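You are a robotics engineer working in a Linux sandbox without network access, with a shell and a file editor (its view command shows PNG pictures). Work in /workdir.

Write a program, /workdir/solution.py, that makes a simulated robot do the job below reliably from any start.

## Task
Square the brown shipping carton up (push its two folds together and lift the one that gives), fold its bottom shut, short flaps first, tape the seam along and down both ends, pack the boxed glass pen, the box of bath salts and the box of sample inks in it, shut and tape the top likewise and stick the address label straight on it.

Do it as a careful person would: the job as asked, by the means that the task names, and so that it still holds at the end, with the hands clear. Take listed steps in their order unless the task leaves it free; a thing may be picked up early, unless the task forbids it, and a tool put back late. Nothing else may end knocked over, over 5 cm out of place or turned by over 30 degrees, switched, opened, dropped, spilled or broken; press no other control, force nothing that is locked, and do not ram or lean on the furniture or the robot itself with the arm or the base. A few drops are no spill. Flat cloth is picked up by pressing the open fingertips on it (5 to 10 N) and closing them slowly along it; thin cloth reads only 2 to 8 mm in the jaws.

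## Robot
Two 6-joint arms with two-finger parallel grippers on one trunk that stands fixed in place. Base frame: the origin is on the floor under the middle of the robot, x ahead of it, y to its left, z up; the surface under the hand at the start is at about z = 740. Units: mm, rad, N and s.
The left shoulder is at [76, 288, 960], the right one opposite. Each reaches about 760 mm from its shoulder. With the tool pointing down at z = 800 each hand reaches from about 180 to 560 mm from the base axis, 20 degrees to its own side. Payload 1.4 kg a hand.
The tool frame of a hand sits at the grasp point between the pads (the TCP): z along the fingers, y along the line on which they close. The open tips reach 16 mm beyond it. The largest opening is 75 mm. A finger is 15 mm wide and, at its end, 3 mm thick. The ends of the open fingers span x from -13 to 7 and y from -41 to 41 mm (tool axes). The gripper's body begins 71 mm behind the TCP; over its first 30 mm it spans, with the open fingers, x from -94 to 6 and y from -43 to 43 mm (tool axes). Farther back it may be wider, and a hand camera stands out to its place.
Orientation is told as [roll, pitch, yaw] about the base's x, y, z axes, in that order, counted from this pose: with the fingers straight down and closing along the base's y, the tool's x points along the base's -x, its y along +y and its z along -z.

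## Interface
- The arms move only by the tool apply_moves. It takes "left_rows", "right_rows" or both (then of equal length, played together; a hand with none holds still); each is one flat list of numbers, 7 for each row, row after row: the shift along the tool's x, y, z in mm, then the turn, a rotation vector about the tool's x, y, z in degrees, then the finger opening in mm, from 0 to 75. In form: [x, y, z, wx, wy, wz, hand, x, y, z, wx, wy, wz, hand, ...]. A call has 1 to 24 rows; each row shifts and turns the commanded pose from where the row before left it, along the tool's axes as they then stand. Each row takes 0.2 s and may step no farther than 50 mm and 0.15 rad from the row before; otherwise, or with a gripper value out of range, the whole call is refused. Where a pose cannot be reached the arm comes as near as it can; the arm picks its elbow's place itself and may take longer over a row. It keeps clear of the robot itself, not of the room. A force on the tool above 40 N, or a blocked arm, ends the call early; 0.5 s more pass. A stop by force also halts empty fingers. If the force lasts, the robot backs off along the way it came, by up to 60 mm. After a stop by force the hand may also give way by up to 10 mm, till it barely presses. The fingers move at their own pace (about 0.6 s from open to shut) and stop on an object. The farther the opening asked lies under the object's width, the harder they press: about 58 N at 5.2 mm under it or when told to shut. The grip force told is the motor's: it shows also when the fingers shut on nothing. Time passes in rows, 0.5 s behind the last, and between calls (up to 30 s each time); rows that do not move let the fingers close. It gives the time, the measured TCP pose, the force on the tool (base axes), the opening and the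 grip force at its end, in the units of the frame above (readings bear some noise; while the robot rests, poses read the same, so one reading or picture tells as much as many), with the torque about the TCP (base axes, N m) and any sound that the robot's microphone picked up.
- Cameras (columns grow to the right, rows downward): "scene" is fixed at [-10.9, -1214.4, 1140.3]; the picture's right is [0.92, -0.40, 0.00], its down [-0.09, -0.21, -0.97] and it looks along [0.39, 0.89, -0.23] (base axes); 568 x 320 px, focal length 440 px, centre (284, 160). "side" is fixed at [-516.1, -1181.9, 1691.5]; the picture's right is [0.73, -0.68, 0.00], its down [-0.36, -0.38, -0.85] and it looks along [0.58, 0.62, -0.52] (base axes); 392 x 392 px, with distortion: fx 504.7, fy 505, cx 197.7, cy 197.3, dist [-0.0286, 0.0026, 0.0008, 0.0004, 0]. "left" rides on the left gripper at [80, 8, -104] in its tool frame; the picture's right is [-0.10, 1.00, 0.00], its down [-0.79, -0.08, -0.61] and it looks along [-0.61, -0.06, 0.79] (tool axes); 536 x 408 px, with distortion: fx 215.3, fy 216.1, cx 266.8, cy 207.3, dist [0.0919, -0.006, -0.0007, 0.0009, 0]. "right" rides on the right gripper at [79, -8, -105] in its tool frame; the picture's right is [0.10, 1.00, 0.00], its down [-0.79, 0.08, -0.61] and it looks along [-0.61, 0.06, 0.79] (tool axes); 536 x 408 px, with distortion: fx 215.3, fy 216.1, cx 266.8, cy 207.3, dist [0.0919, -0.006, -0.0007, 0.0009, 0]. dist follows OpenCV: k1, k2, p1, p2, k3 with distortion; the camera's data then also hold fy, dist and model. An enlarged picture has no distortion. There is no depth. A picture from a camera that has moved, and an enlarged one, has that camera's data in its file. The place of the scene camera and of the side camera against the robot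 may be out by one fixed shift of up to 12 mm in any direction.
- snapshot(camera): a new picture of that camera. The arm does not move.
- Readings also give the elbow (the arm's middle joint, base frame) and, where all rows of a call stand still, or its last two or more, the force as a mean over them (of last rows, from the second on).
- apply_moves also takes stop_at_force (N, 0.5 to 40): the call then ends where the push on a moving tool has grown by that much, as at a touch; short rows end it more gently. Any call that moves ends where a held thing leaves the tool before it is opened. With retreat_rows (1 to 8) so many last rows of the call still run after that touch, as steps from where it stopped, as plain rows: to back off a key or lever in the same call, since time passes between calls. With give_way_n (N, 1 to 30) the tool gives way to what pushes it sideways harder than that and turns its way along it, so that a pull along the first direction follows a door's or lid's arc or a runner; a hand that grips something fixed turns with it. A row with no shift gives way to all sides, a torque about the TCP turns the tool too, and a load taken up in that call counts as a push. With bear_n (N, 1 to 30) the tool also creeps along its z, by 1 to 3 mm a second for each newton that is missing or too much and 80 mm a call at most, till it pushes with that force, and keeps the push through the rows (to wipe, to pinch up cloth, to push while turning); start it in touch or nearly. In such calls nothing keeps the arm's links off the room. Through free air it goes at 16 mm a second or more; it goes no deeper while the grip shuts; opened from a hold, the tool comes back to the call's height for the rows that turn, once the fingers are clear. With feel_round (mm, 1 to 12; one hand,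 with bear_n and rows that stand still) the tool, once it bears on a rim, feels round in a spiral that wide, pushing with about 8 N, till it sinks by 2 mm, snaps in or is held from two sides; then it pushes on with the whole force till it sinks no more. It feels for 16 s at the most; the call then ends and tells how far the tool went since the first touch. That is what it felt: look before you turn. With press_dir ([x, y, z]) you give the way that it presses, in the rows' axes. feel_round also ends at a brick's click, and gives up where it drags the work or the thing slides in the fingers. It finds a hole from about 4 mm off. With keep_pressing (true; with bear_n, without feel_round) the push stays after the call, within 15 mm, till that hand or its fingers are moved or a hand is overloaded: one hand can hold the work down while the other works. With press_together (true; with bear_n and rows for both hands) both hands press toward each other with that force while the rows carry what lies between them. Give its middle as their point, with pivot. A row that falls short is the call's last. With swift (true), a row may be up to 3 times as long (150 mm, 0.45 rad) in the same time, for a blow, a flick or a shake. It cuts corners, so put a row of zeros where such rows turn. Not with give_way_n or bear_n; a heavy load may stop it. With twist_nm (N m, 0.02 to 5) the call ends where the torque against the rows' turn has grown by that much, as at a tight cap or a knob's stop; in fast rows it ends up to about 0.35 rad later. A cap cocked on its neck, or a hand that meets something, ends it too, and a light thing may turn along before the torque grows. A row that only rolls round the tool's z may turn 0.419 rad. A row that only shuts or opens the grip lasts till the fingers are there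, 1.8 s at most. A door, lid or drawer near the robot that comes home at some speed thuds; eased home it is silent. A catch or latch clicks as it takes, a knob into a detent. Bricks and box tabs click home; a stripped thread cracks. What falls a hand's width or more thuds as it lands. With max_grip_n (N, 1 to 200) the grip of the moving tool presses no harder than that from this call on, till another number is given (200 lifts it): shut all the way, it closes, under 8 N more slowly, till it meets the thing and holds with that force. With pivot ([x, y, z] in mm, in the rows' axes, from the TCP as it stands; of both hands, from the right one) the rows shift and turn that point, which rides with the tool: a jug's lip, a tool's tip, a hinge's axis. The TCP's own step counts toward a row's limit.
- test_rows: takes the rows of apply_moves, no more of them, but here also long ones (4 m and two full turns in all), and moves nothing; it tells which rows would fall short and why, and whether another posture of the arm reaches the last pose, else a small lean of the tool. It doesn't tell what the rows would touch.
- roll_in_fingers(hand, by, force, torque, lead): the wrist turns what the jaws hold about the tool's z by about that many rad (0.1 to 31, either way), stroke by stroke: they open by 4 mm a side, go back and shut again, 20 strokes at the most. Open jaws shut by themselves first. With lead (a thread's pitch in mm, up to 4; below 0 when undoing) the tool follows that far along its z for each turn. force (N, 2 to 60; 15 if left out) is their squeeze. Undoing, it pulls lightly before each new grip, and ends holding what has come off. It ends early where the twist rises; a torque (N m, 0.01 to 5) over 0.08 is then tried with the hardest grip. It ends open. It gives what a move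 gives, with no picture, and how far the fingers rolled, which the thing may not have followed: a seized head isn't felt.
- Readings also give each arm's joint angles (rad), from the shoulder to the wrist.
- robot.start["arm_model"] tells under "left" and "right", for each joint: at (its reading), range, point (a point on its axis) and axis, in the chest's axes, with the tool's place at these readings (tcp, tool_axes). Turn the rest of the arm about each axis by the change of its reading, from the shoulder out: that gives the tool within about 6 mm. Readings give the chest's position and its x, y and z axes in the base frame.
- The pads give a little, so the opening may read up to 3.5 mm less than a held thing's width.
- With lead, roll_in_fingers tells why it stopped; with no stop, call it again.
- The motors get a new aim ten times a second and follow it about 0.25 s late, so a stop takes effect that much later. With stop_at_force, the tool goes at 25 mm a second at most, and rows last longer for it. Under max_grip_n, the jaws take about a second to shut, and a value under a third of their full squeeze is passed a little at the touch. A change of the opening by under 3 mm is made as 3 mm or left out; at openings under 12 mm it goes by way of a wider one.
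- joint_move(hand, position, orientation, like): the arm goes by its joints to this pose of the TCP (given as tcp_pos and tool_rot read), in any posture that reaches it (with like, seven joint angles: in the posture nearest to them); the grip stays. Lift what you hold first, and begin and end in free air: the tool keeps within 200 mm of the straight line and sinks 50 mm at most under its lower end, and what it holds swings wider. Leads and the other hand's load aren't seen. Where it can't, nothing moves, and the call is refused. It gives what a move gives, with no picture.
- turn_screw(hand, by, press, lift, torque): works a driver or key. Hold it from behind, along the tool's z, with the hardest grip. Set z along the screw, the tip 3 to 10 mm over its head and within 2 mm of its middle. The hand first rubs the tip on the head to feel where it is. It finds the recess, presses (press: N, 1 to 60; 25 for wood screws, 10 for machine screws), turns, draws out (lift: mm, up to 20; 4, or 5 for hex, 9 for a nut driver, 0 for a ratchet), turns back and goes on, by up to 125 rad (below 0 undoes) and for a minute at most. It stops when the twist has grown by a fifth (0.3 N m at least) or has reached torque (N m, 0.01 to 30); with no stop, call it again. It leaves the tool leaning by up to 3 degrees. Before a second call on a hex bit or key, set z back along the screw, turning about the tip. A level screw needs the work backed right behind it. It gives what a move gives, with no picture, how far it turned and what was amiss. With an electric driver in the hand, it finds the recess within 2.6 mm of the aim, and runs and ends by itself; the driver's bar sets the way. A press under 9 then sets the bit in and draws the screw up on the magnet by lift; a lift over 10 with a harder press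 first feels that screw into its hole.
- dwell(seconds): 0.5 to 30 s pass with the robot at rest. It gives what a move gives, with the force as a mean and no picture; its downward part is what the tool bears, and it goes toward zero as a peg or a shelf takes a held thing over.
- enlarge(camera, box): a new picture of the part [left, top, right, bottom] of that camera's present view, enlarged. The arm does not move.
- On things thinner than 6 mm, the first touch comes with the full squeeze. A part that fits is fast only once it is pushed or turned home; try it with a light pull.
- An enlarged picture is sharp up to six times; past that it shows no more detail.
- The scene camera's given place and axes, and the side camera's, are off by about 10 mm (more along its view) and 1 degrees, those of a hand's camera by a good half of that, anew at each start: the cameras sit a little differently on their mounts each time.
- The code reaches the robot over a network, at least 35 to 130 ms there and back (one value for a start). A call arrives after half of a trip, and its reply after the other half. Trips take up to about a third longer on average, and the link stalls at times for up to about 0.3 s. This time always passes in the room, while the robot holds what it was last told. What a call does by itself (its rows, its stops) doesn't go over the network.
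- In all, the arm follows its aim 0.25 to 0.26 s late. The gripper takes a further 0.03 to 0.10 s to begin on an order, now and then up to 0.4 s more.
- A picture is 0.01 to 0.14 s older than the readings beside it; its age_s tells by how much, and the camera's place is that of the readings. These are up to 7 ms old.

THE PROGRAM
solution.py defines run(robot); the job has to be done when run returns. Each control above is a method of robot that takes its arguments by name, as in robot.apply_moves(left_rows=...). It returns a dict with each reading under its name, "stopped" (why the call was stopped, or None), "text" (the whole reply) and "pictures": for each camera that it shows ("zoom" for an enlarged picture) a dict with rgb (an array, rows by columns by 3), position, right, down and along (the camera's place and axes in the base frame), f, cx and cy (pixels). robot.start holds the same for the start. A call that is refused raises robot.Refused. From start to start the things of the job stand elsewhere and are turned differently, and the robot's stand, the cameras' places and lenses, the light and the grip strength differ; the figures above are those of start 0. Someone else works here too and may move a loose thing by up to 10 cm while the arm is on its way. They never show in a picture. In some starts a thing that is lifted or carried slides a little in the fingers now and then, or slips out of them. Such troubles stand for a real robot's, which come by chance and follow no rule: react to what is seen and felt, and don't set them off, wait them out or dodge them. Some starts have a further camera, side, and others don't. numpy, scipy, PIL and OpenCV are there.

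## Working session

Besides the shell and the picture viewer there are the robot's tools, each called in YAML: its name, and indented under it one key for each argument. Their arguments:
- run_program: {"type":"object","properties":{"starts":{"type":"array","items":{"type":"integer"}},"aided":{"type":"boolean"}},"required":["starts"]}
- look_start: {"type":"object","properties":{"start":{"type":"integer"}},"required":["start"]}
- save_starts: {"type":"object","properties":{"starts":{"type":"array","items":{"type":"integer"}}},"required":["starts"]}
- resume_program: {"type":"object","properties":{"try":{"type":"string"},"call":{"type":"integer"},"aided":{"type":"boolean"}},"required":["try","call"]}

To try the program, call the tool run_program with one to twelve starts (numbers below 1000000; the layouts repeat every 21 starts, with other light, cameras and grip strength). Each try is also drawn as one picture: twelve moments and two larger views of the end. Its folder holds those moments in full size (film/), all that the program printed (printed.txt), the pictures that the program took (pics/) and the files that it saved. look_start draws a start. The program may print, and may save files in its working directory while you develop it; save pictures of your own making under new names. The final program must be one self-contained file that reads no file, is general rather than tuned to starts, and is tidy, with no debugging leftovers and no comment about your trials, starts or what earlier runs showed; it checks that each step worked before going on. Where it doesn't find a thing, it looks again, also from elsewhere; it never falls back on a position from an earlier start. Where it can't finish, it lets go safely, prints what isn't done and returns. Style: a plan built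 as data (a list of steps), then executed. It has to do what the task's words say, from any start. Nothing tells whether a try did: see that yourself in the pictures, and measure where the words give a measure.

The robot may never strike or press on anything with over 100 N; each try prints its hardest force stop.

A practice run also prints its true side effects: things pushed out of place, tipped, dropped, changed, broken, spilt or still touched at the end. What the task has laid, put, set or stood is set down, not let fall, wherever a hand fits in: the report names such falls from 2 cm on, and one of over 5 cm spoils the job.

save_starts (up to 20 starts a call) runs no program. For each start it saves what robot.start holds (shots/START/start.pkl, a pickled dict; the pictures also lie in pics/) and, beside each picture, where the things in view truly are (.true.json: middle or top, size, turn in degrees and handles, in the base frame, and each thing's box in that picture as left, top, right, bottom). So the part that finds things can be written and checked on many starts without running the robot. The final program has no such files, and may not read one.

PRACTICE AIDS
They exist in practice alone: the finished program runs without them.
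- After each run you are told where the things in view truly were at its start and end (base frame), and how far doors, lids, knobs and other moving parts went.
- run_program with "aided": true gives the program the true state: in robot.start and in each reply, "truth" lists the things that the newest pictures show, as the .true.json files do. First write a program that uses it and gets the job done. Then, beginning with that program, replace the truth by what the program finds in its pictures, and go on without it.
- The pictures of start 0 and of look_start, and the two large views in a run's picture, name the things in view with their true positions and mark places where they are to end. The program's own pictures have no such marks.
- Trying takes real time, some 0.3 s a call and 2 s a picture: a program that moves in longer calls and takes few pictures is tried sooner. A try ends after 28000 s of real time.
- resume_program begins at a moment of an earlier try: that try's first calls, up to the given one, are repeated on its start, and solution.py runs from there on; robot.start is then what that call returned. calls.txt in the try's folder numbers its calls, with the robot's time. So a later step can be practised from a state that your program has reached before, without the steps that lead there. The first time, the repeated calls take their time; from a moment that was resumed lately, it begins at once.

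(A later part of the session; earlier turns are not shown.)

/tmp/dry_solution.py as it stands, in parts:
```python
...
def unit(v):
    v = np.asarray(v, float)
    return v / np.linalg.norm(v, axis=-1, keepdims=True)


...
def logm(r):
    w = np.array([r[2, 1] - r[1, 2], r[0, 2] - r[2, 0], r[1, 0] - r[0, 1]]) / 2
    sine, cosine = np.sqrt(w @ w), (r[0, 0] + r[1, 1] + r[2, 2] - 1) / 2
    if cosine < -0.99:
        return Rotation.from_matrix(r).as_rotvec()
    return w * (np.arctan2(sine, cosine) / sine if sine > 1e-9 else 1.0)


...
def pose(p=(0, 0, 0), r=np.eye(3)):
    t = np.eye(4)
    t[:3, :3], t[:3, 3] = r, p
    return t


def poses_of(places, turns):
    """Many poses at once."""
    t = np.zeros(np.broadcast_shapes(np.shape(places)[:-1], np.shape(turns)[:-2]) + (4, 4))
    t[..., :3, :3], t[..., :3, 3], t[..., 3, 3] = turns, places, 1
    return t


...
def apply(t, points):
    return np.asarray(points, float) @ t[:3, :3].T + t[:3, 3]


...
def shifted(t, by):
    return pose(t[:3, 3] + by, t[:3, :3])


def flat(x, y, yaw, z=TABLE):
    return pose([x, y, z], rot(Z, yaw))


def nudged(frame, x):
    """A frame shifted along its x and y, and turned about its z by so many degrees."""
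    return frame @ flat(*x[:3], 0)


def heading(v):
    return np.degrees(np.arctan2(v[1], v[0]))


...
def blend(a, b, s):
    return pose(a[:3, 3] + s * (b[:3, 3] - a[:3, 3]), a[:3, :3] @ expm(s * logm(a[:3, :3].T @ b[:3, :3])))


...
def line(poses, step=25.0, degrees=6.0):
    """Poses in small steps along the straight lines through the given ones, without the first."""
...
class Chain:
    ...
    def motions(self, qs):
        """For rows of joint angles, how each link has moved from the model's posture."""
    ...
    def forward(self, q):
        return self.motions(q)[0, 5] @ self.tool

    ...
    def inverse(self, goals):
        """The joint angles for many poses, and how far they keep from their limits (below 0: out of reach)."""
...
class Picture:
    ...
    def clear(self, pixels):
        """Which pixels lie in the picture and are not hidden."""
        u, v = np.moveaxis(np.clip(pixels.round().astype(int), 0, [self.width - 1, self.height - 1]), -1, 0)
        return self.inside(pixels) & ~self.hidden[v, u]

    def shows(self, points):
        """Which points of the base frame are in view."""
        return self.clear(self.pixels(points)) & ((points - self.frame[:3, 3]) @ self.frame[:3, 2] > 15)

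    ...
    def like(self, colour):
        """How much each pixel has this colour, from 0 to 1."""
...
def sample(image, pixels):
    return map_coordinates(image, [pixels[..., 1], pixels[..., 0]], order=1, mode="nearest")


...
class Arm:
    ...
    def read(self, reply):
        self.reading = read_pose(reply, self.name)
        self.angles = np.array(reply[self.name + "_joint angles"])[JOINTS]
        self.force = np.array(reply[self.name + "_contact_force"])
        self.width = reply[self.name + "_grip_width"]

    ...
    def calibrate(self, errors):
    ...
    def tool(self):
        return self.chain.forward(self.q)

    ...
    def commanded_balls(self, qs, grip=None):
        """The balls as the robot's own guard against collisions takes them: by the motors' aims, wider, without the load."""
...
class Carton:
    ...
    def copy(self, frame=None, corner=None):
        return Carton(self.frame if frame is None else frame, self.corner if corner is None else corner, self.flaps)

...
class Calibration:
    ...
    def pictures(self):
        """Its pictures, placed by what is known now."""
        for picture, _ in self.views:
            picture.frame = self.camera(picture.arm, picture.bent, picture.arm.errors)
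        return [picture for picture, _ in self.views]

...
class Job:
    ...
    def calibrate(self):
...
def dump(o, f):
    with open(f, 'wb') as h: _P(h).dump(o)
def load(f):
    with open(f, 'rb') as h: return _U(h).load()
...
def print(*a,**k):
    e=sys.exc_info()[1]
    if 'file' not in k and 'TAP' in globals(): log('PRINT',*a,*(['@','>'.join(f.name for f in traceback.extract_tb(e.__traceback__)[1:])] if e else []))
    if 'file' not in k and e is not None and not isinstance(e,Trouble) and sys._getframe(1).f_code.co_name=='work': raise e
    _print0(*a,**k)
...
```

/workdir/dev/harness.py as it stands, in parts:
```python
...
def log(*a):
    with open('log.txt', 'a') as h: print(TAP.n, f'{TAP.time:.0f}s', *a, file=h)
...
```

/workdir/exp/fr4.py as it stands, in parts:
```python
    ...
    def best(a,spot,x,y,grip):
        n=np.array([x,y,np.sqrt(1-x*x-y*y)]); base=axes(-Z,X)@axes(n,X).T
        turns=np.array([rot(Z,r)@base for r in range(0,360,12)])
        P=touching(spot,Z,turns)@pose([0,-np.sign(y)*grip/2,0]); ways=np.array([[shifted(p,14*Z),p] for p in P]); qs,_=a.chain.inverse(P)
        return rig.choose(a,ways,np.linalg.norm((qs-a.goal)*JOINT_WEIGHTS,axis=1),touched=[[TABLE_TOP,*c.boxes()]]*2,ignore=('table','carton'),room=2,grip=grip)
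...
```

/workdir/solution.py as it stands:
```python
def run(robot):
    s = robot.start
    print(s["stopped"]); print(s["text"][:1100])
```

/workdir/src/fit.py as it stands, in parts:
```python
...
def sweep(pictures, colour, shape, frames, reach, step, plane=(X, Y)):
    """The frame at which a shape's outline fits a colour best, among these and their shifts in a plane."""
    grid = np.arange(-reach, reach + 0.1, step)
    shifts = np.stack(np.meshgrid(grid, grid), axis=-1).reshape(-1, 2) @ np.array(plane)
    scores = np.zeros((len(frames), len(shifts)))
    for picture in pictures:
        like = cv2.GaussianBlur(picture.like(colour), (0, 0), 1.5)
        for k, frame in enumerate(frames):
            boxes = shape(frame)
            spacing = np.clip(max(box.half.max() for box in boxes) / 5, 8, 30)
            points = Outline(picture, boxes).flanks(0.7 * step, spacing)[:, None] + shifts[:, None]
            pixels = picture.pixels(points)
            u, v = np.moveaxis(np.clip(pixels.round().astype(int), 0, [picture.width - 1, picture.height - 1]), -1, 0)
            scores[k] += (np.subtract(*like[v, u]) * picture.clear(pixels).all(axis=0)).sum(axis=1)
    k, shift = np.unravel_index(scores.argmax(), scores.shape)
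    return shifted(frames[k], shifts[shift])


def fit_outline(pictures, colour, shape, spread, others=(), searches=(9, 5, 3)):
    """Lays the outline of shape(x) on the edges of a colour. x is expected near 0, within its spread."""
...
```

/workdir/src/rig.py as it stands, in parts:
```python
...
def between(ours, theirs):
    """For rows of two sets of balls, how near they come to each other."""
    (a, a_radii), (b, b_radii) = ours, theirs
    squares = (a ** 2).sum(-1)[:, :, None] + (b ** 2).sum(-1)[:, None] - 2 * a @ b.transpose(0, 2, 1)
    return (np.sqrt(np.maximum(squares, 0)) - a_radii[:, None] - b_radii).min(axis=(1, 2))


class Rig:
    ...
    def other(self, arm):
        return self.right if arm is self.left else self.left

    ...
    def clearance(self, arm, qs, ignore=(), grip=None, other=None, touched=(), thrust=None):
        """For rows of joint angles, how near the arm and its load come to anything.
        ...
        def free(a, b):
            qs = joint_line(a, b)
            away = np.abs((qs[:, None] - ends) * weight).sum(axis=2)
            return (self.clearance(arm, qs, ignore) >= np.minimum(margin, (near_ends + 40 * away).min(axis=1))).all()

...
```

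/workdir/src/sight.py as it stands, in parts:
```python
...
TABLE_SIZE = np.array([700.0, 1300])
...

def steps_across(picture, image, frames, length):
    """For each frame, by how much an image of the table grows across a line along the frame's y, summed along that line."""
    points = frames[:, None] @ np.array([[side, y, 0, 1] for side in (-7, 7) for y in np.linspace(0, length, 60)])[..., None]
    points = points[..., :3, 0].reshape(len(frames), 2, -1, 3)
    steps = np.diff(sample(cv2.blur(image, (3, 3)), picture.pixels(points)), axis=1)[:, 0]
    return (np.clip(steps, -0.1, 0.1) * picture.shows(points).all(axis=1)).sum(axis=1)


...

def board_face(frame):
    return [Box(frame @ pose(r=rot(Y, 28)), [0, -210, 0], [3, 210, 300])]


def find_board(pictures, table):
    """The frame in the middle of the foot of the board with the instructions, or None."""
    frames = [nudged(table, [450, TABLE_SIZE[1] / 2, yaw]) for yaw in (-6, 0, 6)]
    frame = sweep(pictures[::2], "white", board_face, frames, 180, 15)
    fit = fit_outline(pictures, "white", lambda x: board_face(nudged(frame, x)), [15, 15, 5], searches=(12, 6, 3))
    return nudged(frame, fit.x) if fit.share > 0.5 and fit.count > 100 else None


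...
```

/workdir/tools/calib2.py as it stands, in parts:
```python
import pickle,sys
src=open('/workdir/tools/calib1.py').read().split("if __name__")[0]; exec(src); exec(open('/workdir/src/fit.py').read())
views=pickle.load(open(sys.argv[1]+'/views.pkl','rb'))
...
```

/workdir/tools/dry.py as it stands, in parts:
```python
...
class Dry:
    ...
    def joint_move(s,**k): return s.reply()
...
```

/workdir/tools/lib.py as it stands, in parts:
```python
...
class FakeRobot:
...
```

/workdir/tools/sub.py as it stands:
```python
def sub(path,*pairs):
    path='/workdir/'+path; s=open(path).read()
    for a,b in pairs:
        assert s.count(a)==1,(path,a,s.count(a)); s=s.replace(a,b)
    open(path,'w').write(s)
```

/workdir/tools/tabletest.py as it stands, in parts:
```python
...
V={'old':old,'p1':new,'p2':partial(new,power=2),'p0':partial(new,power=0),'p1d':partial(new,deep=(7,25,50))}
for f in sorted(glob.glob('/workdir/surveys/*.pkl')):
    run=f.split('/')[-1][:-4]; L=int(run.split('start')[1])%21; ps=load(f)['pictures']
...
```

```bash
cd /workdir && python3 - <<'E'
exec(open('/workdir/tools/sub.py').read())
s=open('src/sight.py').read()
a=s.index('def steps_across'); b=s.index('def board_face')
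s=s[:a]+'''def across(frames, length, offs):
    """For each offset along the frames' x, and each frame, points of a line along the frame's y."""
    points = frames[:, None] @ np.array([[off, y, 0, 1] for off in offs for y in np.linspace(0, length, 60)])[..., None]
    return points[..., :3, 0].reshape(len(frames), len(offs), -1, 3).swapaxes(0, 1)


def front_contrast(picture, frames):
    """How much greyer it is behind each of these lines than before it."""
    points = across(frames, 1200, (-7, 7))
    before, behind = sample(cv2.blur(picture.like("grey"), (3, 3)), picture.pixels(points))
    return (np.clip(behind - before, -0.4, 0.4) * picture.shows(points).all(axis=0)).sum(axis=1)


def side_contrast(picture, frames, inward):
    """How much the colour changes across each of these lines, where there is bare table on their inner side."""
    points = across(frames, 600, inward * np.array([-7, 7, 30]))
    pixels, colours = picture.pixels(points), cv2.blur(np.log(picture.colour), (3, 3))
    bare = sample(picture.like("grey"), pixels[1:]).prod(axis=0) * picture.shows(points[:2]).all(axis=0)
    steps = [np.clip(np.subtract(*sample(channel, pixels[:2])), -0.1, 0.1) for channel in np.moveaxis(colours, -1, 0)]
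    return np.abs((steps * bare).sum(axis=2)).sum(axis=0)


def find_table(pictures, nearest):
    """The frame at the near right corner of the table, on which something lies at this distance ahead."""
    fronts = np.array([flat(x, -250, yaw) @ pose(-650 * Y) for x in np.arange(120, nearest + 25, 4) for yaw in np.arange(-3.2, 3.3, 0.8)])
    front = fronts[sum(front_contrast(picture, fronts) for picture in pictures).argmax()]
    corners = np.array([front @ pose(Y * y) for y in np.arange(-160, 161, 5)])
    sides = sum(side_contrast(picture, corners @ flat(0, y, -90, 0), inward) for picture in pictures for y, inward in ((0, -1), (TABLE_SIZE[1], 1)))
    return corners[sides.argmax()]


'''+s[b:]
open('src/sight.py','w').write(s)
E
grep -n "steps_across" src/*.py; sed -n '/^class Outline/,/^def sweep/p' src/fit.py; sed -n '/^def fit_outline/,$p' src/fit.py
cat > /tmp/v.py <<'E'
exec(open('/workdir/tools/lib.py').read())
d=load('/workdir/surveys/097_start80.pkl'); ps=d['pictures']; table=d['table']
frames = [nudged(table, [450, TABLE_SIZE[1] / 2, yaw]) for yaw in (-6, 0, 6)]
for sel in (ps[::2],ps[1::2],ps):
    frame = sweep(sel, "white", board_face, frames, 180, 15)
    fit = fit_outline(ps, "white", lambda x: board_face(nudged(frame, x)), [15, 15, 5], searches=(12, 6, 3)); print(frame[:2,3],heading(frame[:,0]),fit.x,fit.share,fit.count)
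E
python3 /tmp/v.py
```

```text
class Outline:
    """The outer outline of a group of boxes as a picture shows it, with the boxes on its right.

    Parts of it that lie behind the other boxes, or within so many pixels of another part, are left out."""

    def __init__(self, picture, boxes, others=(), apart=2.0):
        self.picture, self.boxes, self.others, self.apart = picture, boxes, others, apart
        self.eye, shared = picture.frame[:3, 3], np.equal(*SIGNS[BOX_EDGES.T])
        picks = []
        for k, box in enumerate(boxes):
            facing = SIGNS[BOX_EDGES[:, 0]] * apply(inv(box.frame), self.eye) > box.half
            rim = BOX_EDGES[(facing & shared).sum(axis=1) == 1]
            a, b = (box.corners() - self.eye)[rim.T]
            picks.append(8 * k + np.where((np.cross(a, b) @ (box.frame[:3, 3] - self.eye) > 0)[:, None], rim, rim[:, ::-1]))
        self.picks = np.vstack(picks)
        self.segments = self.moved(np.vstack([box.corners() for box in boxes]))
        self.outward = unit(np.cross(self.segments[:, 1], self.segments[:, 0]))

    def moved(self, corners):
        """Its segments in the camera's frame, for other places of the boxes' corners."""
        return apply(inv(self.picture.frame), corners[self.picks])

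    def hidden(self, points, index):
        pixel = self.outward[index] * np.linalg.norm(points, axis=1, keepdims=True) / self.picture.focal[0]
        rays = (points + np.multiply.outer([0.5, self.apart], pixel)) @ self.picture.frame[:3, :3].T
        return np.any([np.isfinite(box.entry(self.eye, rays)) for box in self.boxes]
                      + [box.entry(self.eye, rays) < 1 for box in self.others], axis=(0, 1))

    def flanks(self, offset, spacing):
        """Points of the base frame so many mm inside and outside of the outline."""
        index, part = along(self.segments, spacing)
        points = self.segments[index, 0] + part[:, None] * (self.segments[index, 1] - self.segments[index, 0])
        keep = ~self.hidden(points, index)
        return apply(self.picture.frame, points[keep] + np.multiply.outer([-offset, offset], self.outward[index[keep]]))


def sweep(pictures, colour, shape, frames, reach, step, plane=(X, Y)):
def fit_outline(pictures, colour, shape, spread, others=(), searches=(9, 5, 3)):
    """Lays the outline of shape(x) on the edges of a colour. x is expected near 0, within its spread."""
    x = np.zeros(len(spread))
    for search in searches:
        outlines = [Outline(picture, shape(x), others, search) for picture in pictures]
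        found = [Edges(o.picture, o.picture.like(colour), o.segments, search, 0.06, hidden=o.hidden) for o in outlines]

        def residuals(x):
            corners = np.vstack([box.corners() for box in shape(x)])
            return np.concatenate([edges.residuals(outline.moved(corners)) for outline, edges in zip(outlines, found)])
        x, covariance = solve(residuals, x, spread, scale=search / 3, rounds=3)
    count = (np.abs(residuals(x)) < 2.5).sum()
    return Fit(x, count / max(sum(edges.expected.sum() for edges in found), 1), count, np.sqrt(np.diag(covariance)))
[ 739. -175.] 0.0 [-3.7 -3.9 -1.2] 0.5805350028457599 1020
[ 739. -340.] 0.0 [-7.5 -0.1 -1.1] 0.8913142337426103 1960
[ 739. -340.] 0.0 [-7.5 -0.1 -1.1] 0.8913142337426103 1960
```

```bash
cd /workdir && cat > tools/boardtest.py <<'E'
exec(open('/workdir/tools/lib.py').read())
import inspect
src=open('/workdir/src/fit.py').read(); src=src[src.index('def sweep'):src.index('def fit_outline')].replace('def sweep','def sweep2').replace('    k, shift = np.unravel','    return scores,shifts\n    k, shift = np.unravel'); exec(src)
for f in sorted(glob.glob('/workdir/surveys/*.pkl'))[int(sys.argv[1])::2]:
    run=f.split('/')[-1][:-4]; L=int(run.split('start')[1])%21; d=load(f); ps=d['pictures']; t0=time.process_time()
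    table=find_table(ps,d['nearest'])
    frames = [nudged(table, [450, TABLE_SIZE[1] / 2, yaw]) for yaw in (-6, 0, 6)]
    sc,sh=sweep2(ps,"white", board_face, frames, 180, 15); k,j=np.unravel_index(sc.argmax(),sc.shape); frame=shifted(frames[k],sh[j])
    m=sc.max()/sc[:,np.linalg.norm(sh-sh[j],axis=1)>50].max()
    fit = fit_outline(ps, "white", lambda x: board_face(nudged(frame, x)), [15, 15, 5], searches=(12, 6, 3)); b=nudged(frame,fit.x)
    print(L,run[:3],'T',*table[:2,3].round().astype(int),round(heading(table[:,0]),1),'B',*b[:2,3].round().astype(int),round(heading(b[:,0])),f'm{m:.2f} s{fit.share:.2f}',flush=True)
E
(python3 tools/boardtest.py 0 & python3 tools/boardtest.py 1; wait) | sort -n | tr '\n' ';'
```

```text
0 085 T 188 -900 0.0 B 574 -268 1 m1.82 s0.90;0 089 T 188 -895 0.0 B 575 -269 0 m1.31 s0.84;1 076 T 282 -950 -0.8 B 699 -465 0 m1.44 s0.96;1 082 T 282 -955 -0.8 B 700 -465 0 m1.42 s0.95;1 084 T 278 -945 -0.8 B 697 -462 0 m1.47 s0.79;2 082 T 198 -950 0.8 B 596 -316 2 m1.68 s0.77;2 089 T 198 -960 0.8 B 599 -317 2 m1.43 s0.79;2 097 T 192 -950 0.0 B 600 -319 2 m1.50 s0.89;3 086 T 288 -800 0.0 B 756 -220 1 m1.52 s0.85;4 086 T 140 -900 0.0 B 709 -277 0 m1.59 s0.75;5 076 T 278 -945 -0.8 B 769 -316 -1 m1.62 s0.87;5 087 T 284 -945 0.0 B 769 -316 -1 m1.13 s0.68;5 089 T 284 -955 0.0 B 769 -315 -2 m1.29 s0.65;6 076 T 292 -800 0.0 B 735 -230 3 m1.33 s0.95;6 087 T 288 -800 0.0 B 736 -232 3 m1.62 s0.94;7 076 T 278 -950 -0.8 B 758 -274 0 m1.53 s0.94;7 087 T 278 -950 -0.8 B 757 -277 0 m1.59 s0.93;8 082 T 288 -850 0.0 B 746 -103 -5 m1.76 s0.73;9 087 T 372 -850 -0.8 B 856 -218 -3 m1.42 s0.72;10 087 T 179 -895 -0.8 B 649 -344 4 m1.57 s0.78;11 082 T 328 -845 -0.8 B 718 -122 -9 m1.53 s0.91;11 084 T 324 -850 -0.8 B 717 -123 -9 m2.09 s0.87;12 087 T 240 -950 0.0 B 692 -309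 -8 m1.57 s0.75;13 084 T 288 -850 0.0 B 774 -301 -1 m1.41 s0.83;14 084 T 192 -800 0.0 B 621 -263 0 m1.14 s0.72;14 085 T 192 -800 0.0 B 621 -265 -1 m1.26 s0.90;14 086 T 192 -800 0.0 B 622 -265 -1 m1.36 s0.87;15 084 T 202 -959 2.4 B 636 -308 -3 m1.58 s0.87;15 085 T 202 -959 2.4 B 636 -308 -3 m1.62 s0.89;15 089 T 196 -955 1.6 B 637 -310 -3 m1.59 s0.88;16 084 T 284 -900 0.0 B 764 -263 -3 m1.37 s0.75;17 085 T 244 -940 0.0 B 727 -339 -1 m1.39 s0.93;17 086 T 244 -945 0.0 B 729 -335 -1 m1.30 s0.73;17 089 T 244 -945 0.0 B 729 -339 -1 m1.48 s0.92;17 097 T 244 -945 0.0 B 728 -339 -1 m1.49 s0.83;17 097 T 244 -945 0.0 B 732 -340 -1 m1.38 s0.89;18 085 T 288 -895 0.0 B 764 -277 0 m2.11 s0.78;18 086 T 288 -900 0.0 B 764 -278 0 m1.62 s0.91;19 085 T 188 -955 0.0 B 664 -330 0 m1.64 s0.94;19 086 T 192 -950 0.0 B 666 -330 0 m1.36 s0.81;19 089 T 182 -945 -0.8 B 667 -330 0 m1.51 s0.92;19 096 T 188 -950 0.0 B 665 -330 0 m1.60 s0.89;19 097 T 188 -945 0.0 B 666 -330 0 m1.55 s0.96;19 097 T 188 -955 0.0 B 665 -330 0 m1.74 s0.97;
```

```bash
cd /workdir && python3 - <<'E'
exec(open('/workdir/tools/sub.py').read())
sub('src/sight.py',('''    frames = [nudged(table, [450, TABLE_SIZE[1] / 2, yaw]) for yaw in (-6, 0, 6)]
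    frame = sweep(pictures[::2], "white", board_face, frames, 180, 15)
    fit = fit_outline(pictures, "white", lambda x: board_face(nudged(frame, x)), [15, 15, 5], searches=(12, 6, 3))
    return nudged(frame, fit.x) if fit.share > 0.5 and fit.count > 100 else None
''','''    def fitted(aside):
        frames = [nudged(table, [ahead, TABLE_SIZE[1] / 2 + aside, yaw]) for ahead in (370, 490) for yaw in (-6, 0, 6)]
        frame = sweep(pictures, "white", board_face, frames, 60, 15)
        return frame, fit_outline(pictures, "white", lambda x: board_face(nudged(frame, x)), [15, 15, 5], searches=(12, 6, 3))

    frame, fit = max(map(fitted, (-135, 0, 135)), key=lambda found: found[1].count)
    return nudged(frame, fit.x) if fit.share > 0.5 and fit.count > 100 else None
'''))
E
cat > tools/boardtest.py <<'E'
exec(open('/workdir/tools/lib.py').read())
_fo=fit_outline; FITS=[]
def fit_outline(ps,c,shape,*a,**k):
    f=_fo(ps,c,shape,*a,**k); FITS.append((shape(f.x)[0].frame[:2,3],f.count)); return f
for f in sorted(glob.glob('/workdir/surveys/*.pkl'))[int(sys.argv[1])::2]:
    run=f.split('/')[-1][:-4]; L=int(run.split('start')[1])%21; d=load(f); ps=d['pictures']; t0=time.process_time(); FITS.clear()
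    table=d['table']; b=find_board(ps,table); best=max(FITS,key=lambda f:f[1]); rest=[c for p,c in FITS if np.linalg.norm(p-best[0])>30]
    print(L,*b[:2,3].round().astype(int),f'm{best[1]/max(rest):.2f} {time.process_time()-t0:.0f}s',flush=True)
E
(python3 tools/boardtest.py 0 & python3 tools/boardtest.py 1; wait) | sort -n | tr '\n' ';'
```

```text
0 574 -268 m1.80 1s;0 575 -269 m1.69 1s;1 697 -462 m1.89 1s;1 699 -465 m2.01 1s;1 700 -465 m1.96 1s;2 596 -316 m1.78 1s;2 599 -317 m1.76 2s;2 600 -319 m2.06 2s;3 756 -220 m1.88 1s;4 709 -277 m2.07 1s;5 769 -315 m1.45 1s;5 769 -316 m1.44 2s;5 769 -316 m1.89 1s;6 735 -230 m1.99 1s;6 736 -232 m1.96 1s;7 757 -277 m2.12 1s;7 758 -274 m1.92 1s;8 746 -103 m1.55 1s;9 856 -218 m1.51 2s;10 649 -344 m1.58 1s;11 717 -123 m1.98 2s;11 718 -122 m1.84 1s;12 692 -309 m1.68 1s;13 774 -301 m1.85 1s;14 621 -263 m1.71 1s;14 621 -265 m2.02 1s;14 622 -265 m1.83 1s;15 636 -308 m1.67 1s;15 636 -308 m1.75 2s;15 637 -310 m1.78 2s;16 764 -263 m1.60 1s;17 727 -339 m2.14 1s;17 728 -339 m1.67 1s;17 729 -335 m1.49 1s;17 729 -339 m1.70 1s;17 732 -340 m1.78 1s;18 764 -277 m1.75 1s;18 764 -278 m2.17 1s;19 664 -330 m1.72 1s;19 665 -330 m1.65 1s;19 665 -330 m1.90 1s;19 666 -330 m1.64 1s;19 666 -330 m1.77 1s;19 667 -330 m1.80 1s;
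```

```bash
cd /workdir && sed -i 's/for ahead in (370, 490)/for ahead in (330, 450, 570)/' src/sight.py; grep -l test_rows runs/*/solution.py | tail -3; d=$(dirname $(grep -l test_rows runs/061*/solution.py)); grep -n -B12 -A12 test_rows $d/solution.py | tail -40 | cut -c1-200; head -c 700 $d/printed.txt
```

```text
runs/043_start4/solution.py
runs/044_start4/solution.py
runs/061_start0/solution.py
3055-    for arm,ys in ((rig.left,(-60,30,120,420)),(rig.right,(-140,-30,-450))):
3056-        for y in ys:
3057-            for z in (765,800,830,860):
3058-                for yaw in (90,):
3059-                    best=None
3060-                    for yw in (yaw,-yaw):
3061-                        T=[pose([x,y,z],rot(Z,yw)@DOWN) for x in (290,150)]
3062-                        qs,sl=arm.motors.inverse(np.array(T))
3063-                        if best is None or sl.min()>best[0]: best=sl.min(),T
3064-                    T=best[1]; keys=[arm.reading,shifted(T[0],(960-z)*Z),T[0],T[1]]; rows=[]
3065-                    for a,b in zip(keys,keys[1:]):
3066-                        s=inv(a)@b; rows+=[*s[:3,3],*np.degrees(logm(s[:3,:3])),75]
3067:                    try: t=robot.test_rows(**{arm.name+'_rows':[float(v) for v in rows]})['text']
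3068-                    except robot.Refused as e: t='REF '+str(e)
3069-                    out.append((arm.name,y,z,T,t))
3070-    pickle.dump((out,robot.start['arm_model']),open('probe.pkl','wb'))
```

```bash
cd /workdir && mkdir -p probe && cat > probe/gen.py <<'E'
exec(open('/workdir/tools/lib.py').read())
rig=Rig(FakeRobot(0)); L,R=rig.arms; rng=np.random.default_rng(int(sys.argv[1]))
home={L:np.array([0.25,0.0,1.6,1.0,1.57,0]),R:np.array([-0.1,0.0,1.6,1.0,1.57,0])}
H={a:a.motors.forward(q) for a,q in home.items()}
def pool(a,n=400000):
    ys=(-330,260) if a is L else (-400,120)
    P=rng.uniform([240,ys[0],770],[600,ys[1],1120],(n,3)); T=poses_of(P,FINE_TURNS[rng.integers(len(FINE_TURNS),size=n)])
    q,s=a.motors.inverse(T); k=np.flatnonzero((s>0.15)&(q[:,2]>.5))[:4000]; T,q=T[k],q[k]
    k=np.flatnonzero(rig.clearance(a,q,ignore=('arm','table'),grip=75)>10); out=[]
    for t in T[k][:1500]:
        path=np.array(line([H[a],t],1e9,1e9)); path=np.array([blend(H[a],t,s) for s in np.linspace(0,1,13)]); qs,s=a.motors.inverse(path)
        if s.min()>0.05 and np.abs(np.diff(qs,axis=0)).max()<.6 and rig.clearance(a,qs,ignore=('arm','table'),grip=75).min()>10: out.append((t,qs))
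    return out
P={a:pool(a) for a in (L,R)}; print({a.name:len(p) for a,p in P.items()})
out=[]; seen={}
def part(i): return 'U' if i<5 else 'F' if i<11 else 'W' if i<15 else 'P' if i<25 else 'C' if i<29 else 'B' if i<43 else 'T'
t0=time.time()
while len(out)<1100 and time.time()-t0<200:
    pick={a:P[a][rng.integers(len(P[a]))] for a in (L,R)}; g={a:float(rng.choice([0,22,44,75])) for a in (L,R)}
    d=between(L.commanded_balls(pick[L][1][-1],g[L]),R.commanded_balls(pick[R][1][-1],g[R]))[0]
    if not 28<d<80: continue
    if between(L.commanded_balls(pick[L][1],g[L]),R.commanded_balls(pick[R][1],g[R])).min()<25: continue
    (cl,rl),(cr,rr)=L.commanded_balls(pick[L][1][-1],g[L]),R.commanded_balls(pick[R][1][-1],g[R])
    D=np.linalg.norm(cl[0][:,None]-cr[0],axis=2)-rl[:,None]-rr; i,j=np.unravel_index(D.argmin(),D.shape)
    key=''.join(sorted(part(i)+part(j)))
    if seen.get(key,0)>=70: continue
    m=R if j>=i else L; way=unit(cl[0,i]-cr[0,j])*(1 if m is R else -1); goal=shifted(pick[m][0],unit(way+rng.normal(0,.25,3))*(d+70))
    qs,s=m.motors.inverse(np.array([blend(pick[m][0],goal,s) for s in np.linspace(0,1,6)]))
    if s.min()<0.03 or rig.clearance(m,qs,ignore=('arm','table'),grip=75).min()<5: continue
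    seen[key]=seen.get(key,0)+1
    row=lambda A,B,g:[*map(float,(inv(A)@B)[:3,3]),*map(float,np.degrees(logm((inv(A)@B)[:3,:3]))),g]
    rows={a.name+'_rows':row(H[a],pick[a][0],g[a])+row(pick[a][0],goal if a is m else pick[a][0],g[a]) for a in (L,R)}
    out.append(dict(rows=rows,poses={a.name:pick[a][0] for a in (L,R)},mover=m.name,goal=goal,grip={a.name:g[a] for a in (L,R)},key=key))
print(len(out),seen)
pickle.dump(dict(probes=out,home={a.name:(H[a][:3,3].tolist(),Rotation.from_matrix(H[a][:3,:3]@DOWN.T).as_euler('xyz').tolist(),np.insert(home[a],2,0).tolist()) for a in (L,R)}),open(f'/workdir/probe/in{sys.argv[1]}.pkl','wb'))
E
python3 probe/gen.py 0 & python3 probe/gen.py 1; wait
cat > solution.py <<'E'
import pickle
def run(robot):
    res=[]
    for k in (0,1):
        d=pickle.load(open(f'/workdir/probe/in{k}.pkl','rb'))
        for h,(p,o,l) in d['home'].items(): robot.joint_move(hand=h,position=p,orientation=o,like=l)
        for p in d['probes']:
            try: t=robot.test_rows(**p['rows'])['text']
            except robot.Refused as e: t='REF '+str(e)
            res.append(dict(p,text=t))
        pickle.dump(res,open('probe.pkl','wb'))
    for r in res[:3]: print(r['text'][:300])
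E
```

```text
{'left': 1484, 'right': 1485}
1100 {'CT': 70, 'TW': 70, 'BP': 34, 'FT': 70, 'WW': 70, 'BT': 70, 'TT': 70, 'PT': 52, 'CW': 70, 'CC': 26, 'BW': 70, 'BC': 70, 'UW': 30, 'CF': 24, 'BU': 21, 'PW': 63, 'BF': 48, 'BB': 50, 'FW': 69, 'PP': 5, 'PU': 4, 'TU': 5, 'CU': 4, 'FP': 12, 'CP': 22, 'FF': 1}
{'left': 1491, 'right': 1486}
1100 {'BW': 70, 'CP': 25, 'WW': 70, 'BT': 70, 'BF': 60, 'TW': 70, 'FT': 50, 'PW': 53, 'CT': 70, 'BC': 70, 'FW': 66, 'PT': 64, 'BP': 44, 'TU': 13, 'TT': 64, 'BU': 18, 'CW': 70, 'PU': 11, 'CF': 12, 'CC': 25, 'BB': 49, 'UW': 29, 'FP': 14, 'CU': 7, 'FF': 2, 'PP': 4}
```

run_program:
  starts: [0]
  aided: true

```text
start 0: the program ran to its end; ended at 141 s after 2204 calls; force stops 0; side effects: none; picture: runs/099_start0/film.png
truly, at the start (base frame, mm): brown shipping carton middle [401.0, -168.0, 742.0], turned -86.0 degrees; boxed glass pen middle [242.0, 63.0, 756.0], turned -83.0 degrees; brown shipping carton inside top [352.0, -172.0, 818.0], turned -86.0 degrees; box of bath salts middle [381.0, 147.0, 760.0], turned -46.0 degrees; box of sample inks middle [416.0, 22.0, 762.0], turned 27.0 degrees; address label middle [534.0, 62.0, 815.0], turned -78.0 degrees; brown shipping carton back bottom flap middle [319.0, -325.0, 751.0], turned to 0.0 degrees (shut 90.0, open 0.0); brown shipping carton back wall middle [413.0, -317.0, 751.0], turned to 178.0 degrees (shut 90.0, open 0.0); brown shipping carton front bottom flap middle [308.0, -175.0, 742.0], turned to 0.0 degrees (shut 90.0, open 0.0); brown shipping carton right bottom flap middle [326.0, -364.0, 744.0], turned to -0.0 degrees (shut 90.0, open 0.0); brown shipping carton left bottom flap middle [308.0, -135.0, 748.0], turned to 0.0 degrees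 (shut 90.0, open 0.0); brown shipping carton right wall middle [416.0, -357.0, 744.0], turned to 2.0 degrees (shut 90.0, open 0.0); brown shipping carton left wall middle [398.0, -128.0, 748.0], turned to 2.0 degrees (shut 90.0, open 0.0); brown shipping carton back top flap middle [506.0, -310.0, 751.0], turned to 0.0 degrees (shut 90.0, open 0.0); brown shipping carton front top flap middle [495.0, -161.0, 742.0], turned to 0.0 degrees (shut 90.0, open 0.0); brown shipping carton right top flap middle [506.0, -350.0, 744.0], turned to -0.0 degrees (shut 90.0, open 0.0)
truly, at the end (base frame, mm): brown shipping carton middle [401.0, -168.0, 742.0], turned -86.0 degrees; boxed glass pen middle [242.0, 63.0, 756.0], turned -83.0 degrees; brown shipping carton inside top [352.0, -172.0, 818.0], turned -86.0 degrees; box of bath salts middle [381.0, 147.0, 760.0], turned -46.0 degrees; box of sample inks middle [416.0, 22.0, 762.0], turned 27.0 degrees; address label middle [534.0, 62.0, 815.0], turned -78.0 degrees; brown shipping carton back wall middle [413.0, -317.0, 751.0], turned to 178.0 degrees (shut 90.0, open 0.0); brown shipping carton right wall middle [416.0, -357.0, 744.0], turned to 2.0 degrees (shut 90.0, open 0.0); brown shipping carton back bottom flap middle [319.0, -325.0, 751.0], turned to 0.0 degrees (shut 90.0, open 0.0); brown shipping carton back top flap middle [506.0, -310.0, 751.0], turned to 0.0 degrees (shut 90.0, open 0.0); brown shipping carton right bottom flap middle [326.0, -364.0, 744.0], turned to -0.0 degrees (shut 90.0, open 0.0); brown shipping carton right top flap middle [506.0, -350.0, 744.0], turned to -0.0 degrees (shut 90.0, open 0.0); label feeder middle [560.0, 68.0, 777.0], turned -78.0 degrees; leaflet middle [669.0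, -269.0, 873.0], turned -90.0 degrees; brown shipping carton front bottom flap middle [308.0, -175.0, 742.0], turned to 0.0 degrees (shut 90.0, open 0.0); brown shipping carton front top flap middle [495.0, -161.0, 742.0], turned to 0.0 degrees (shut 90.0, open 0.0)
truly, parts that move: brown shipping carton back bottom flap turns from 90 (shut) to 0 (open) degrees: 0 at the start, 0 to 0 on the way, 0 at the end; brown shipping carton back wall turns from 90 (shut) to 0 (open) degrees: 178 at the start, 178 to 178 on the way, 178 at the end; brown shipping carton front bottom flap turns from 90 (shut) to 0 (open) degrees: 0 at the start, 0 to 0 on the way, 0 at the end; brown shipping carton right bottom flap turns from 90 (shut) to 0 (open) degrees: -0 at the start, -0 to -0 on the way, -0 at the end; brown shipping carton left bottom flap turns from 90 (shut) to 0 (open) degrees: 0 at the start, 0 to 0 on the way, 0 at the end; brown shipping carton right wall turns from 90 (shut) to 0 (open) degrees: 2 at the start, 2 to 2 on the way, 2 at the end; brown shipping carton left wall turns from 90 (shut) to 0 (open) degrees: 2 at the start, 2 to 2 on the way, 2 at the end; brown shipping carton back top flap turns from 90 (shut) to 0 (open) degrees: 0 at the start, 0 to 0 on the way, 0 at the end
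right hand would fall short: row 2 (row 2: the arm would meet the other arm; short by 57.0 mm and 0.0 rad; another posture of the arm reaches the last pose)
right hand would fall short: row 2 (row 2: the arm would meet the other arm; short by 72.0 mm and 0.0 rad; another posture of the arm reaches the last pose)
every row is in reach
```

```bash
cd /workdir && cat > probe/prep.py <<'E'
exec(open('/workdir/tools/lib.py').read())
from collections import Counter
rig=Rig(FakeRobot(0)); L,R=rig.arms; res=pickle.load(open('/workdir/runs/099_start0/probe.pkl','rb')); C=Counter(); hits=[]; free=[]
for r in res:
    t=r['text']; m=getattr(rig,r['mover']); o=rig.other(m); f=re.findall(r'(left|right) hand would fall short[^(]*\(row (\d): ([^;]*); short by ([\d.]+) mm and ([\d.]+)',t)
    A,B=r['poses'][m.name],r['goal']; n=np.linalg.norm(A[:3,3]-B[:3,3])
    Q=lambda s:{m.name:m.motors.inverse(blend(A,B,s))[0][0],o.name:o.motors.inverse(r['poses'][o.name])[0][0]}
    if 'every row' in t: C['free']+=1; free+=[(Q(s),r['grip'],r['key']) for s in np.linspace(0,1,8)]
    elif len(f)==1 and f[0][1]=='2' and f[0][0]==m.name and 'other arm' in f[0][2] and float(f[0][4])<.02:
        C['hit']+=1; s=1-float(f[0][3])/n; hits.append((Q(s),r['grip'],r['key'],Q(s+5/n),s*n)); free.append((Q(s/2),r['grip'],r['key']))
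    else: C[str([(x[1],x[2]) for x in f])[:80]]+=1
print(C); pickle.dump((hits,free),open('/workdir/probe/data.pkl','wb'))
def part(i): return 'U' if i<5 else 'F' if i<11 else 'W' if i<15 else 'P' if i<25 else 'C' if i<29 else 'B' if i<43 else 'T'
by={}
for q,g,key,_,_ in hits:
    (cl,rl),(cr,rr)=L.commanded_balls(q['left'],g['left']),R.commanded_balls(q['right'],g['right'])
    D=np.linalg.norm(cl[0][:,None]-cr[0],axis=2)-rl[:,None]-rr; i,j=np.unravel_index(D.argmin(),D.shape)
    by.setdefault(''.join(sorted(part(i)+part(j))),[]).append(D.min())
for k,v in sorted(by.items()): print(k,len(v),np.percentile(v,[0,10,50,90,100]).round().astype(int).tolist(),end='; ')
print([round(h[4],1) for h in hits[:40]])
E
python3 probe/prep.py
```

```text
Counter({'hit': 1355, 'free': 727, "[('2', 'the arm is stretched')]": 57, '[(\'2\', "the arm can\'t take that pose from this posture")]': 50, "[('1', 'the arm would meet the other arm')]": 5, "[('2', 'joint 4 at its end (1 is at the shoulder)')]": 3, "[('1', 'the arm would meet the other arm'), ('1', 'the arm would meet the other ": 2, "[('1', 'the arm would meet the other arm'), ('2', 'the arm would meet the other ": 1})
BB 3 [-18, -17, -12, -1, 2]; BC 10 [-30, -25, -21, -13, -6]; BF 104 [-24, -10, 3, 28, 40]; BP 45 [-30, -27, -21, -7, -4]; BT 14 [-18, -18, -15, -4, -2]; BU 34 [-16, -8, 8, 22, 38]; BW 149 [-21, -16, -2, 13, 25]; CC 6 [-38, -33, -16, -1, 6]; CF 27 [-34, -31, -19, 8, 27]; CP 9 [-31, -26, -20, -3, 17]; CT 10 [-28, -23, -7, 2, 7]; CU 9 [-26, -23, -13, -7, -2]; CW 132 [-39, -34, -20, -7, 2]; FF 1 [0, 0, 0, 0, 0]; FP 25 [-13, 0, 13, 24, 30]; FT 110 [-26, -13, -1, 26, 45]; FW 117 [-35, -22, -8, 21, 49]; PP 15 [-34, -33, -28, -16, -11]; PT 51 [-37, -23, -15, -2, 4]; PU 13 [-22, -9, 1, 19, 21]; PW 102 [-26, -15, 3, 18, 30];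 TU 16 [-9, -4, 16, 37, 45]; TW 141 [-34, -19, -6, 14, 29]; UW 52 [-36, -23, -10, 9, 18]; WW 160 [-36, -30, -21, -9, 1]; [np.float64(45.9), np.float64(36.8), np.float64(32.0), np.float64(62.0), np.float64(29.1), np.float64(48.5), np.float64(44.2), np.float64(97.4), np.float64(35.0), np.float64(135.1), np.float64(31.3), np.float64(76.9), np.float64(94.7), np.float64(28.8), np.float64(71.0), np.float64(73.2), np.float64(42.5), np.float64(85.6), np.float64(86.7), np.float64(61.5), np.float64(56.6), np.float64(19.1), np.float64(50.2), np.float64(83.1), np.float64(103.6), np.float64(83.2), np.float64(95.0), np.float64(85.7), np.float64(52.1), np.float64(80.6), np.float64(54.3), np.float64(71.7), np.float64(68.4), np.float64(45.4), np.float64(111.1), np.float64(71.8), np.float64(56.0), np.float64(92.1), np.float64(64.8), np.float64(52.5)]
```

```bash
cd /workdir && cat > probe/fit.py <<'E'
exec(open('/workdir/tools/lib.py').read())
from scipy.optimize import least_squares
rig=Rig(FakeRobot(0)); L,R=rig.arms; hits,free=pickle.load(open('/workdir/probe/data.pkl','rb'))
def segd(a,b,c,d):
    u,v,w=b-a,d-c,a-c; A=(u*u).sum(-1)+1e-9; B=(u*v).sum(-1); C=(v*v).sum(-1)+1e-9; D=(u*w).sum(-1); E=(v*w).sum(-1)
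    s=np.clip((B*E-C*D)/np.maximum(A*C-B*B,1e-9),0,1); t=np.clip((B*s+E)/C,0,1); s=np.clip((B*t-D)/A,0,1)
    return np.linalg.norm(w+s[...,None]*u-t[...,None]*v,axis=-1)
def frames(data): return {a:a.motors.motions(np.array([h[0][a.name] for h in data])) for a in (L,R)}
FH,FF=frames(hits),frames(free)
def pt(F,link,p): return F[:,link,:3,:3]@p+F[:,link,:3,3]
if __name__=='__main__':
    np.set_printoptions(precision=1)
    for a in (L,R): print(a.motors.points, a.motors.tool[:3,3], a.motors.q0); break
    print(L.motors.spins.round(2).tolist(), L.motors.tool[:3,:3].round(2).tolist())
    def chain(a,F):
        p=a.motors.points; wrist=p[5]+a.motors.spins[5]*np.dot(p[4]-p[5],a.motors.spins[5])
        return [pt(F,1,p[1]),pt(F,1,p[2]),pt(F,2,p[3]),pt(F,4,wrist),pt(F,5,a.motors.tool[:3,3])]
    for F,name in((FH,'hit'),(FF,'free')):
        cl,cr=chain(L,F[L]),chain(R,F[R]); D=np.array([[segd(cl[i],cl[i+1],cr[j],cr[j+1]) for j in range(4)] for i in range(4)]).reshape(16,-1)
        for k in range(16):
            v=D[k][D.argmin(0)==k]
            if len(v)>4: print(name,divmod(k,4),len(v),np.percentile(v,[0,5,25,50,75,95,100]).round().astype(int).tolist())
E
python3 probe/fit.py
```

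```text
[[  60.1  300.   919.2]
 [  76.3  288.3  960.1]
 [ 162.5  226.  1201.7]
 [ 366.9   78.2 1198.4]
 [ 400.    54.3 1125.2]
 [ 368.3   76.8 1089.2]] [325.6  74.6 957.8] [0.6 0.4 1.4 1.3 1.6 0.6]
[[0.0, 0.0, -1.0], [0.59, 0.81, 0.0], [0.59, 0.81, 0.0], [0.59, 0.81, 0.0], [0.81, -0.59, 0.02], [-0.01, 0.02, 1.0]] [[-1.0, 0.0, 0.01], [0.0, 1.0, -0.02], [-0.01, -0.02, -1.0]]
hit (0, 2) 5 [98, 105, 131, 132, 134, 150, 154]
hit (0, 3) 6 [102, 107, 123, 123, 127, 144, 149]
hit (1, 1) 10 [96, 100, 106, 122, 133, 143, 144]
hit (1, 2) 40 [86, 91, 125, 137, 158, 182, 210]
hit (1, 3) 174 [48, 61, 85, 113, 131, 172, 210]
hit (2, 0) 14 [82, 97, 119, 127, 131, 139, 145]
hit (2, 1) 45 [78, 114, 127, 140, 159, 182, 200]
hit (2, 2) 56 [89, 95, 125, 133, 139, 156, 167]
hit (2, 3) 151 [53, 75, 99, 122, 137, 159, 196]
hit (3, 0) 49 [65, 80, 102, 122, 139, 154, 173]
hit (3, 1) 224 [43, 63, 81, 107, 130, 155, 189]
hit (3, 2) 162 [55, 71, 99, 118, 136, 175, 223]
hit (3, 3) 419 [17, 45, 75, 100, 132, 170, 215]
free (0, 2) 5 [152, 153, 160, 164, 170, 170, 171]
free (0, 3) 6 [125, 130, 150, 166, 173, 178, 180]
free (1, 1) 33 [96, 101, 124, 142, 160, 202, 219]
free (1, 2) 49 [111, 125, 156, 169, 185, 210, 231]
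free (1, 3) 266 [63, 91, 115, 138, 168, 204, 263]
free (2, 0) 33 [108, 115, 149, 160, 176, 205, 209]
free (2, 1) 76 [119, 126, 154, 167, 185, 221, 251]
free (2, 2) 101 [127, 140, 161, 176, 187, 221, 238]
free (2, 3) 250 [76, 95, 130, 157, 180, 221, 291]
free (3, 0) 48 [91, 103, 123, 150, 165, 229, 231]
free (3, 1) 331 [64, 87, 108, 135, 156, 198, 251]
free (3, 2) 249 [48, 91, 118, 142, 164, 196, 252]
free (3, 3) 5719 [0, 32, 76, 112, 147, 196, 263]
```

```bash
cd /workdir && cat > probe/fit2.py <<'E'
exec(open('/workdir/probe/fit.py').read().split("if __name__")[0])
mode=sys.argv[1]; rng=np.random.default_rng(0)
# spheres in the zero posture, relative to the arm's foot; hand spheres in the tool's frame
def zero(a): return a.motors.motions(np.zeros(6))[0]
Z0=zero(L); p0=L.motors.points[0]; L.calibrate(np.zeros(17))
S=[(j,*(apply(Z0[j],b[:3])-p0),min(b[3],42)+11,0) for j,b in zip(L.link_of,L.link_balls)][1:]
S+=[(2,*(apply(Z0[2],p)-p0),45,0) for p in (L.motors.points[2],)]
if mode=='big': S+=[(j,x+rng.normal(0,12),y+rng.normal(0,12),z+rng.normal(0,12),r-8,0) for j,x,y,z,r,_ in S[2:]]
H=[(-44,0,-115,38,0),(-70,0,-80,22,0),(-10,0,-86,22,0),(30,0,-118,8,0),(84,0,-110,12,0)]
for s in (1,-1): H+=[(0,s*2,8,4,s*.5),(-12,s*6,-22,8,s*.5),(-10,s*12,-58,12,s*.5),(-72,s*12,-62,12,s*.5)]
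S+=[(5,*h) for h in H]; S=np.array(S,float); link=S[:,0].astype(int); X0=S[:,1:].copy()
def maps(a,F,data):
    z=zero(a); T=np.array([F[:,j]@(a.motors.tool if j==5 else inv(z[j])@pose(a.motors.points[0])) for j in range(6)])[link].swapaxes(0,1)
    return T[...,:3,:3].astype('f4'),T[...,:3,3].astype('f4'),np.array([h[1][a.name] for h in data],'f4')
MH={a:maps(a,FH[a],hits) for a in (L,R)}; MF={a:maps(a,FF[a],free) for a in (L,R)}
def dist(X,M,k,soft=0,grad=None):
    c={}
    for a in (L,R):
        Rr,t,g=(m[k] for m in M[a]); loc=X[:,:3]+g[:,None,None]*X[:,4:5]*Y; c[a]=np.einsum('nsij,nsj->nsi',Rr,loc)+t
    a,b=c[L],c[R]; D=np.sqrt(np.maximum((a*a).sum(-1)[:,:,None]+(b*b).sum(-1)[:,None]-2*a@b.swapaxes(1,2),1e-3)); d=D-X[:,3,None]-X[:,3]; m=d.min((1,2))
    if grad is None: return m
    w=np.exp(-(d-m[:,None,None])/soft); w/=w.sum((1,2),keepdims=True); w*=grad(m)[:,None,None]; u=w/D; G=np.zeros_like(X); G[:,3]=-w.sum((0,2))-w.sum((0,1))
    for arm,g in((L,u.sum(2)[...,None]*a-u@b),(R,u.sum(1)[...,None]*b-u.swapaxes(1,2)@a)):
        loc=np.einsum('nsij,nsi->nsj',M[arm][0][k],g); G[:,:3]+=loc.sum(0); G[:,4]+=(loc[...,1]*M[arm][2][k][:,None]).sum(0)*(X0[:,4]!=0)
    return G
X=X0.copy(); n=len(hits); idx=rng.permutation(n); test,train=idx[:n//6],idx[n//6:]; m1=m2=0
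for it in range(2500):
    if it%100==0: near=np.flatnonzero(dist(X,MF,slice(None))<15)
    soft=max(6*(1-it/1800),.5)
    G=dist(X,MH,rng.choice(train,250),soft,lambda m:np.clip(m/4,-1,1.5))/250+dist(X,MF,rng.choice(near,120),soft,lambda m:np.clip(m/4,-1,0))/120*len(near)/len(train)/3
    G[:,:3]+=1e-5*(X-X0)[:,:3]; m1=.9*m1+.1*G; m2=.99*m2+.01*G*G; X-=np.array([1,1,1,1,.01])*(1.0*(1-it/2500)+.03)*m1/(np.sqrt(m2)+1e-4)
    if it%500==499: print(mode,it,*[np.percentile(dist(X,MH,k),[0,1,10,50,90,99,100]).round(1) for k in(train,test)],np.percentile(dist(X,MF,slice(None)),[0,.1,1]).round(1),flush=True)
pickle.dump((link,X),open(f'/workdir/probe/{mode}.pkl','wb'))
if mode=='small':
    for j,x in zip(link,X): print(j,x[:4].round().astype(int).tolist(),round(x[4],2),end=' | ')
E
export OMP_NUM_THREADS=1 OPENBLAS_NUM_THREADS=1; time (python3 probe/fit2.py small & python3 probe/fit2.py big; wait)
```

```text
small 499 [-14.8 -10.6  -4.4   0.5   5.7  14.7  20.2] [-12.  -10.3  -4.6   0.2   7.3  17.3  20.4] [-16.3 -12.3  -5.2]
small 999 [-14.9 -11.3  -4.9   0.2   5.5  14.1  18.7] [-10.8 -10.7  -5.1  -0.1   7.9  16.7  21.2] [-15.9 -11.1  -4.8]
big 499 [-15.3 -10.5  -5.4  -0.4   4.6  10.8  20.4] [-15.1 -12.6  -4.2   0.1   6.3  11.9  16.1] [-14.1 -11.9  -4.7]
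small 1499 [-14.8 -11.2  -4.8   0.3   5.3  13.7  20.4] [-14.6 -10.7  -5.8   0.2   7.6  16.1  20.3] [-16.9 -12.   -5.1]
big 999 [-14.4  -9.6  -4.4   0.1   4.8  12.6  20.6] [-14.  -11.4  -3.8   0.4   5.7  13.5  18.8] [-15.9 -12.5  -5.1]
small 1999 [-15.8 -11.7  -4.8  -0.2   5.1  12.7  18.4] [-12.6 -11.1  -5.7  -0.2   7.   17.3  20.7] [-16.3 -11.9  -5.3]
small 2499 [-15.2 -11.6  -4.7  -0.1   4.8  13.1  18.5] [-11.9 -10.7  -5.4  -0.1   7.4  16.   19.1] [-17.4 -12.2  -5.3]
1 [8, 1, 56, 60] 0.0 | 1 [25, 2, 177, 36] 0.0 | 1 [20, -2, 253, 50] 0.0 | 1 [18, -9, 313, 51] 0.0 | 2 [-31, 27, 329, 58] 0.0 | 2 [-30, -32, 332, 55] 0.0 | 2 [-42, 1, 405, 38] 0.0 | 2 [-42, 2, 454, 37] 0.0 | 2 [-41, -1, 509, 43] 0.0 | 2 [-40, -1, 547, 51] 0.0 | 3 [-46, 1, 561, 49] 0.0 | 3 [-39, -6, 579, 40] 0.0 | 3 [-106, 0, 621, 39] 0.0 | 4 [-43, -2, 629, 39] 0.0 | 2 [21, 18, 304, 45] 0.0 | 5 [-44, 0, -151, 31] 0.0 | 5 [-96, -3, -68, 3] 0.0 | 5 [11, 11, -85, 8] 0.0 | 5 [32, -10, -125, 1] 0.0 | 5 [94, -1, -120, 8] 0.0 | 5 [2, 39, 13, 5] 0.04 | 5 [-29, 45, -8, 1] 0.13 | 5 [2, 61, -58, 6] 0.02 | 5 [-85, 57, -59, 11] -0.03 | 5 [-22, -41, 1, 3] -0.04 | 5 [4, -44, 14, 3] 0.07 | 5 [-3, -62, -57, 8] -0.02 | 5 [-87, -55, -59, 10] -0.02 | big 1499 [-13.2  -9.7  -4.7  -0.3   4.1  11.2  20.2] [-14.5 -10.3  -4.   -0.    6.6  13.   19.4] [-16.3 -12.3  -5.1]
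big 1999 [-14.1  -9.2  -4.2  -0.    4.2  11.2  17.9] [-13.8 -10.7  -4.3   0.5   6.1  12.8  18. ] [-16.7 -11.8  -5.4]
big 2499 [-12.8  -9.   -3.9   0.    4.5  12.1  20.3] [-13.4  -9.8  -3.9   0.4   6.4  14.1  17.9] [-16.5 -10.8  -4.9]
real	1m1.869s
user	1m22.003s
sys	0m8.672s
```

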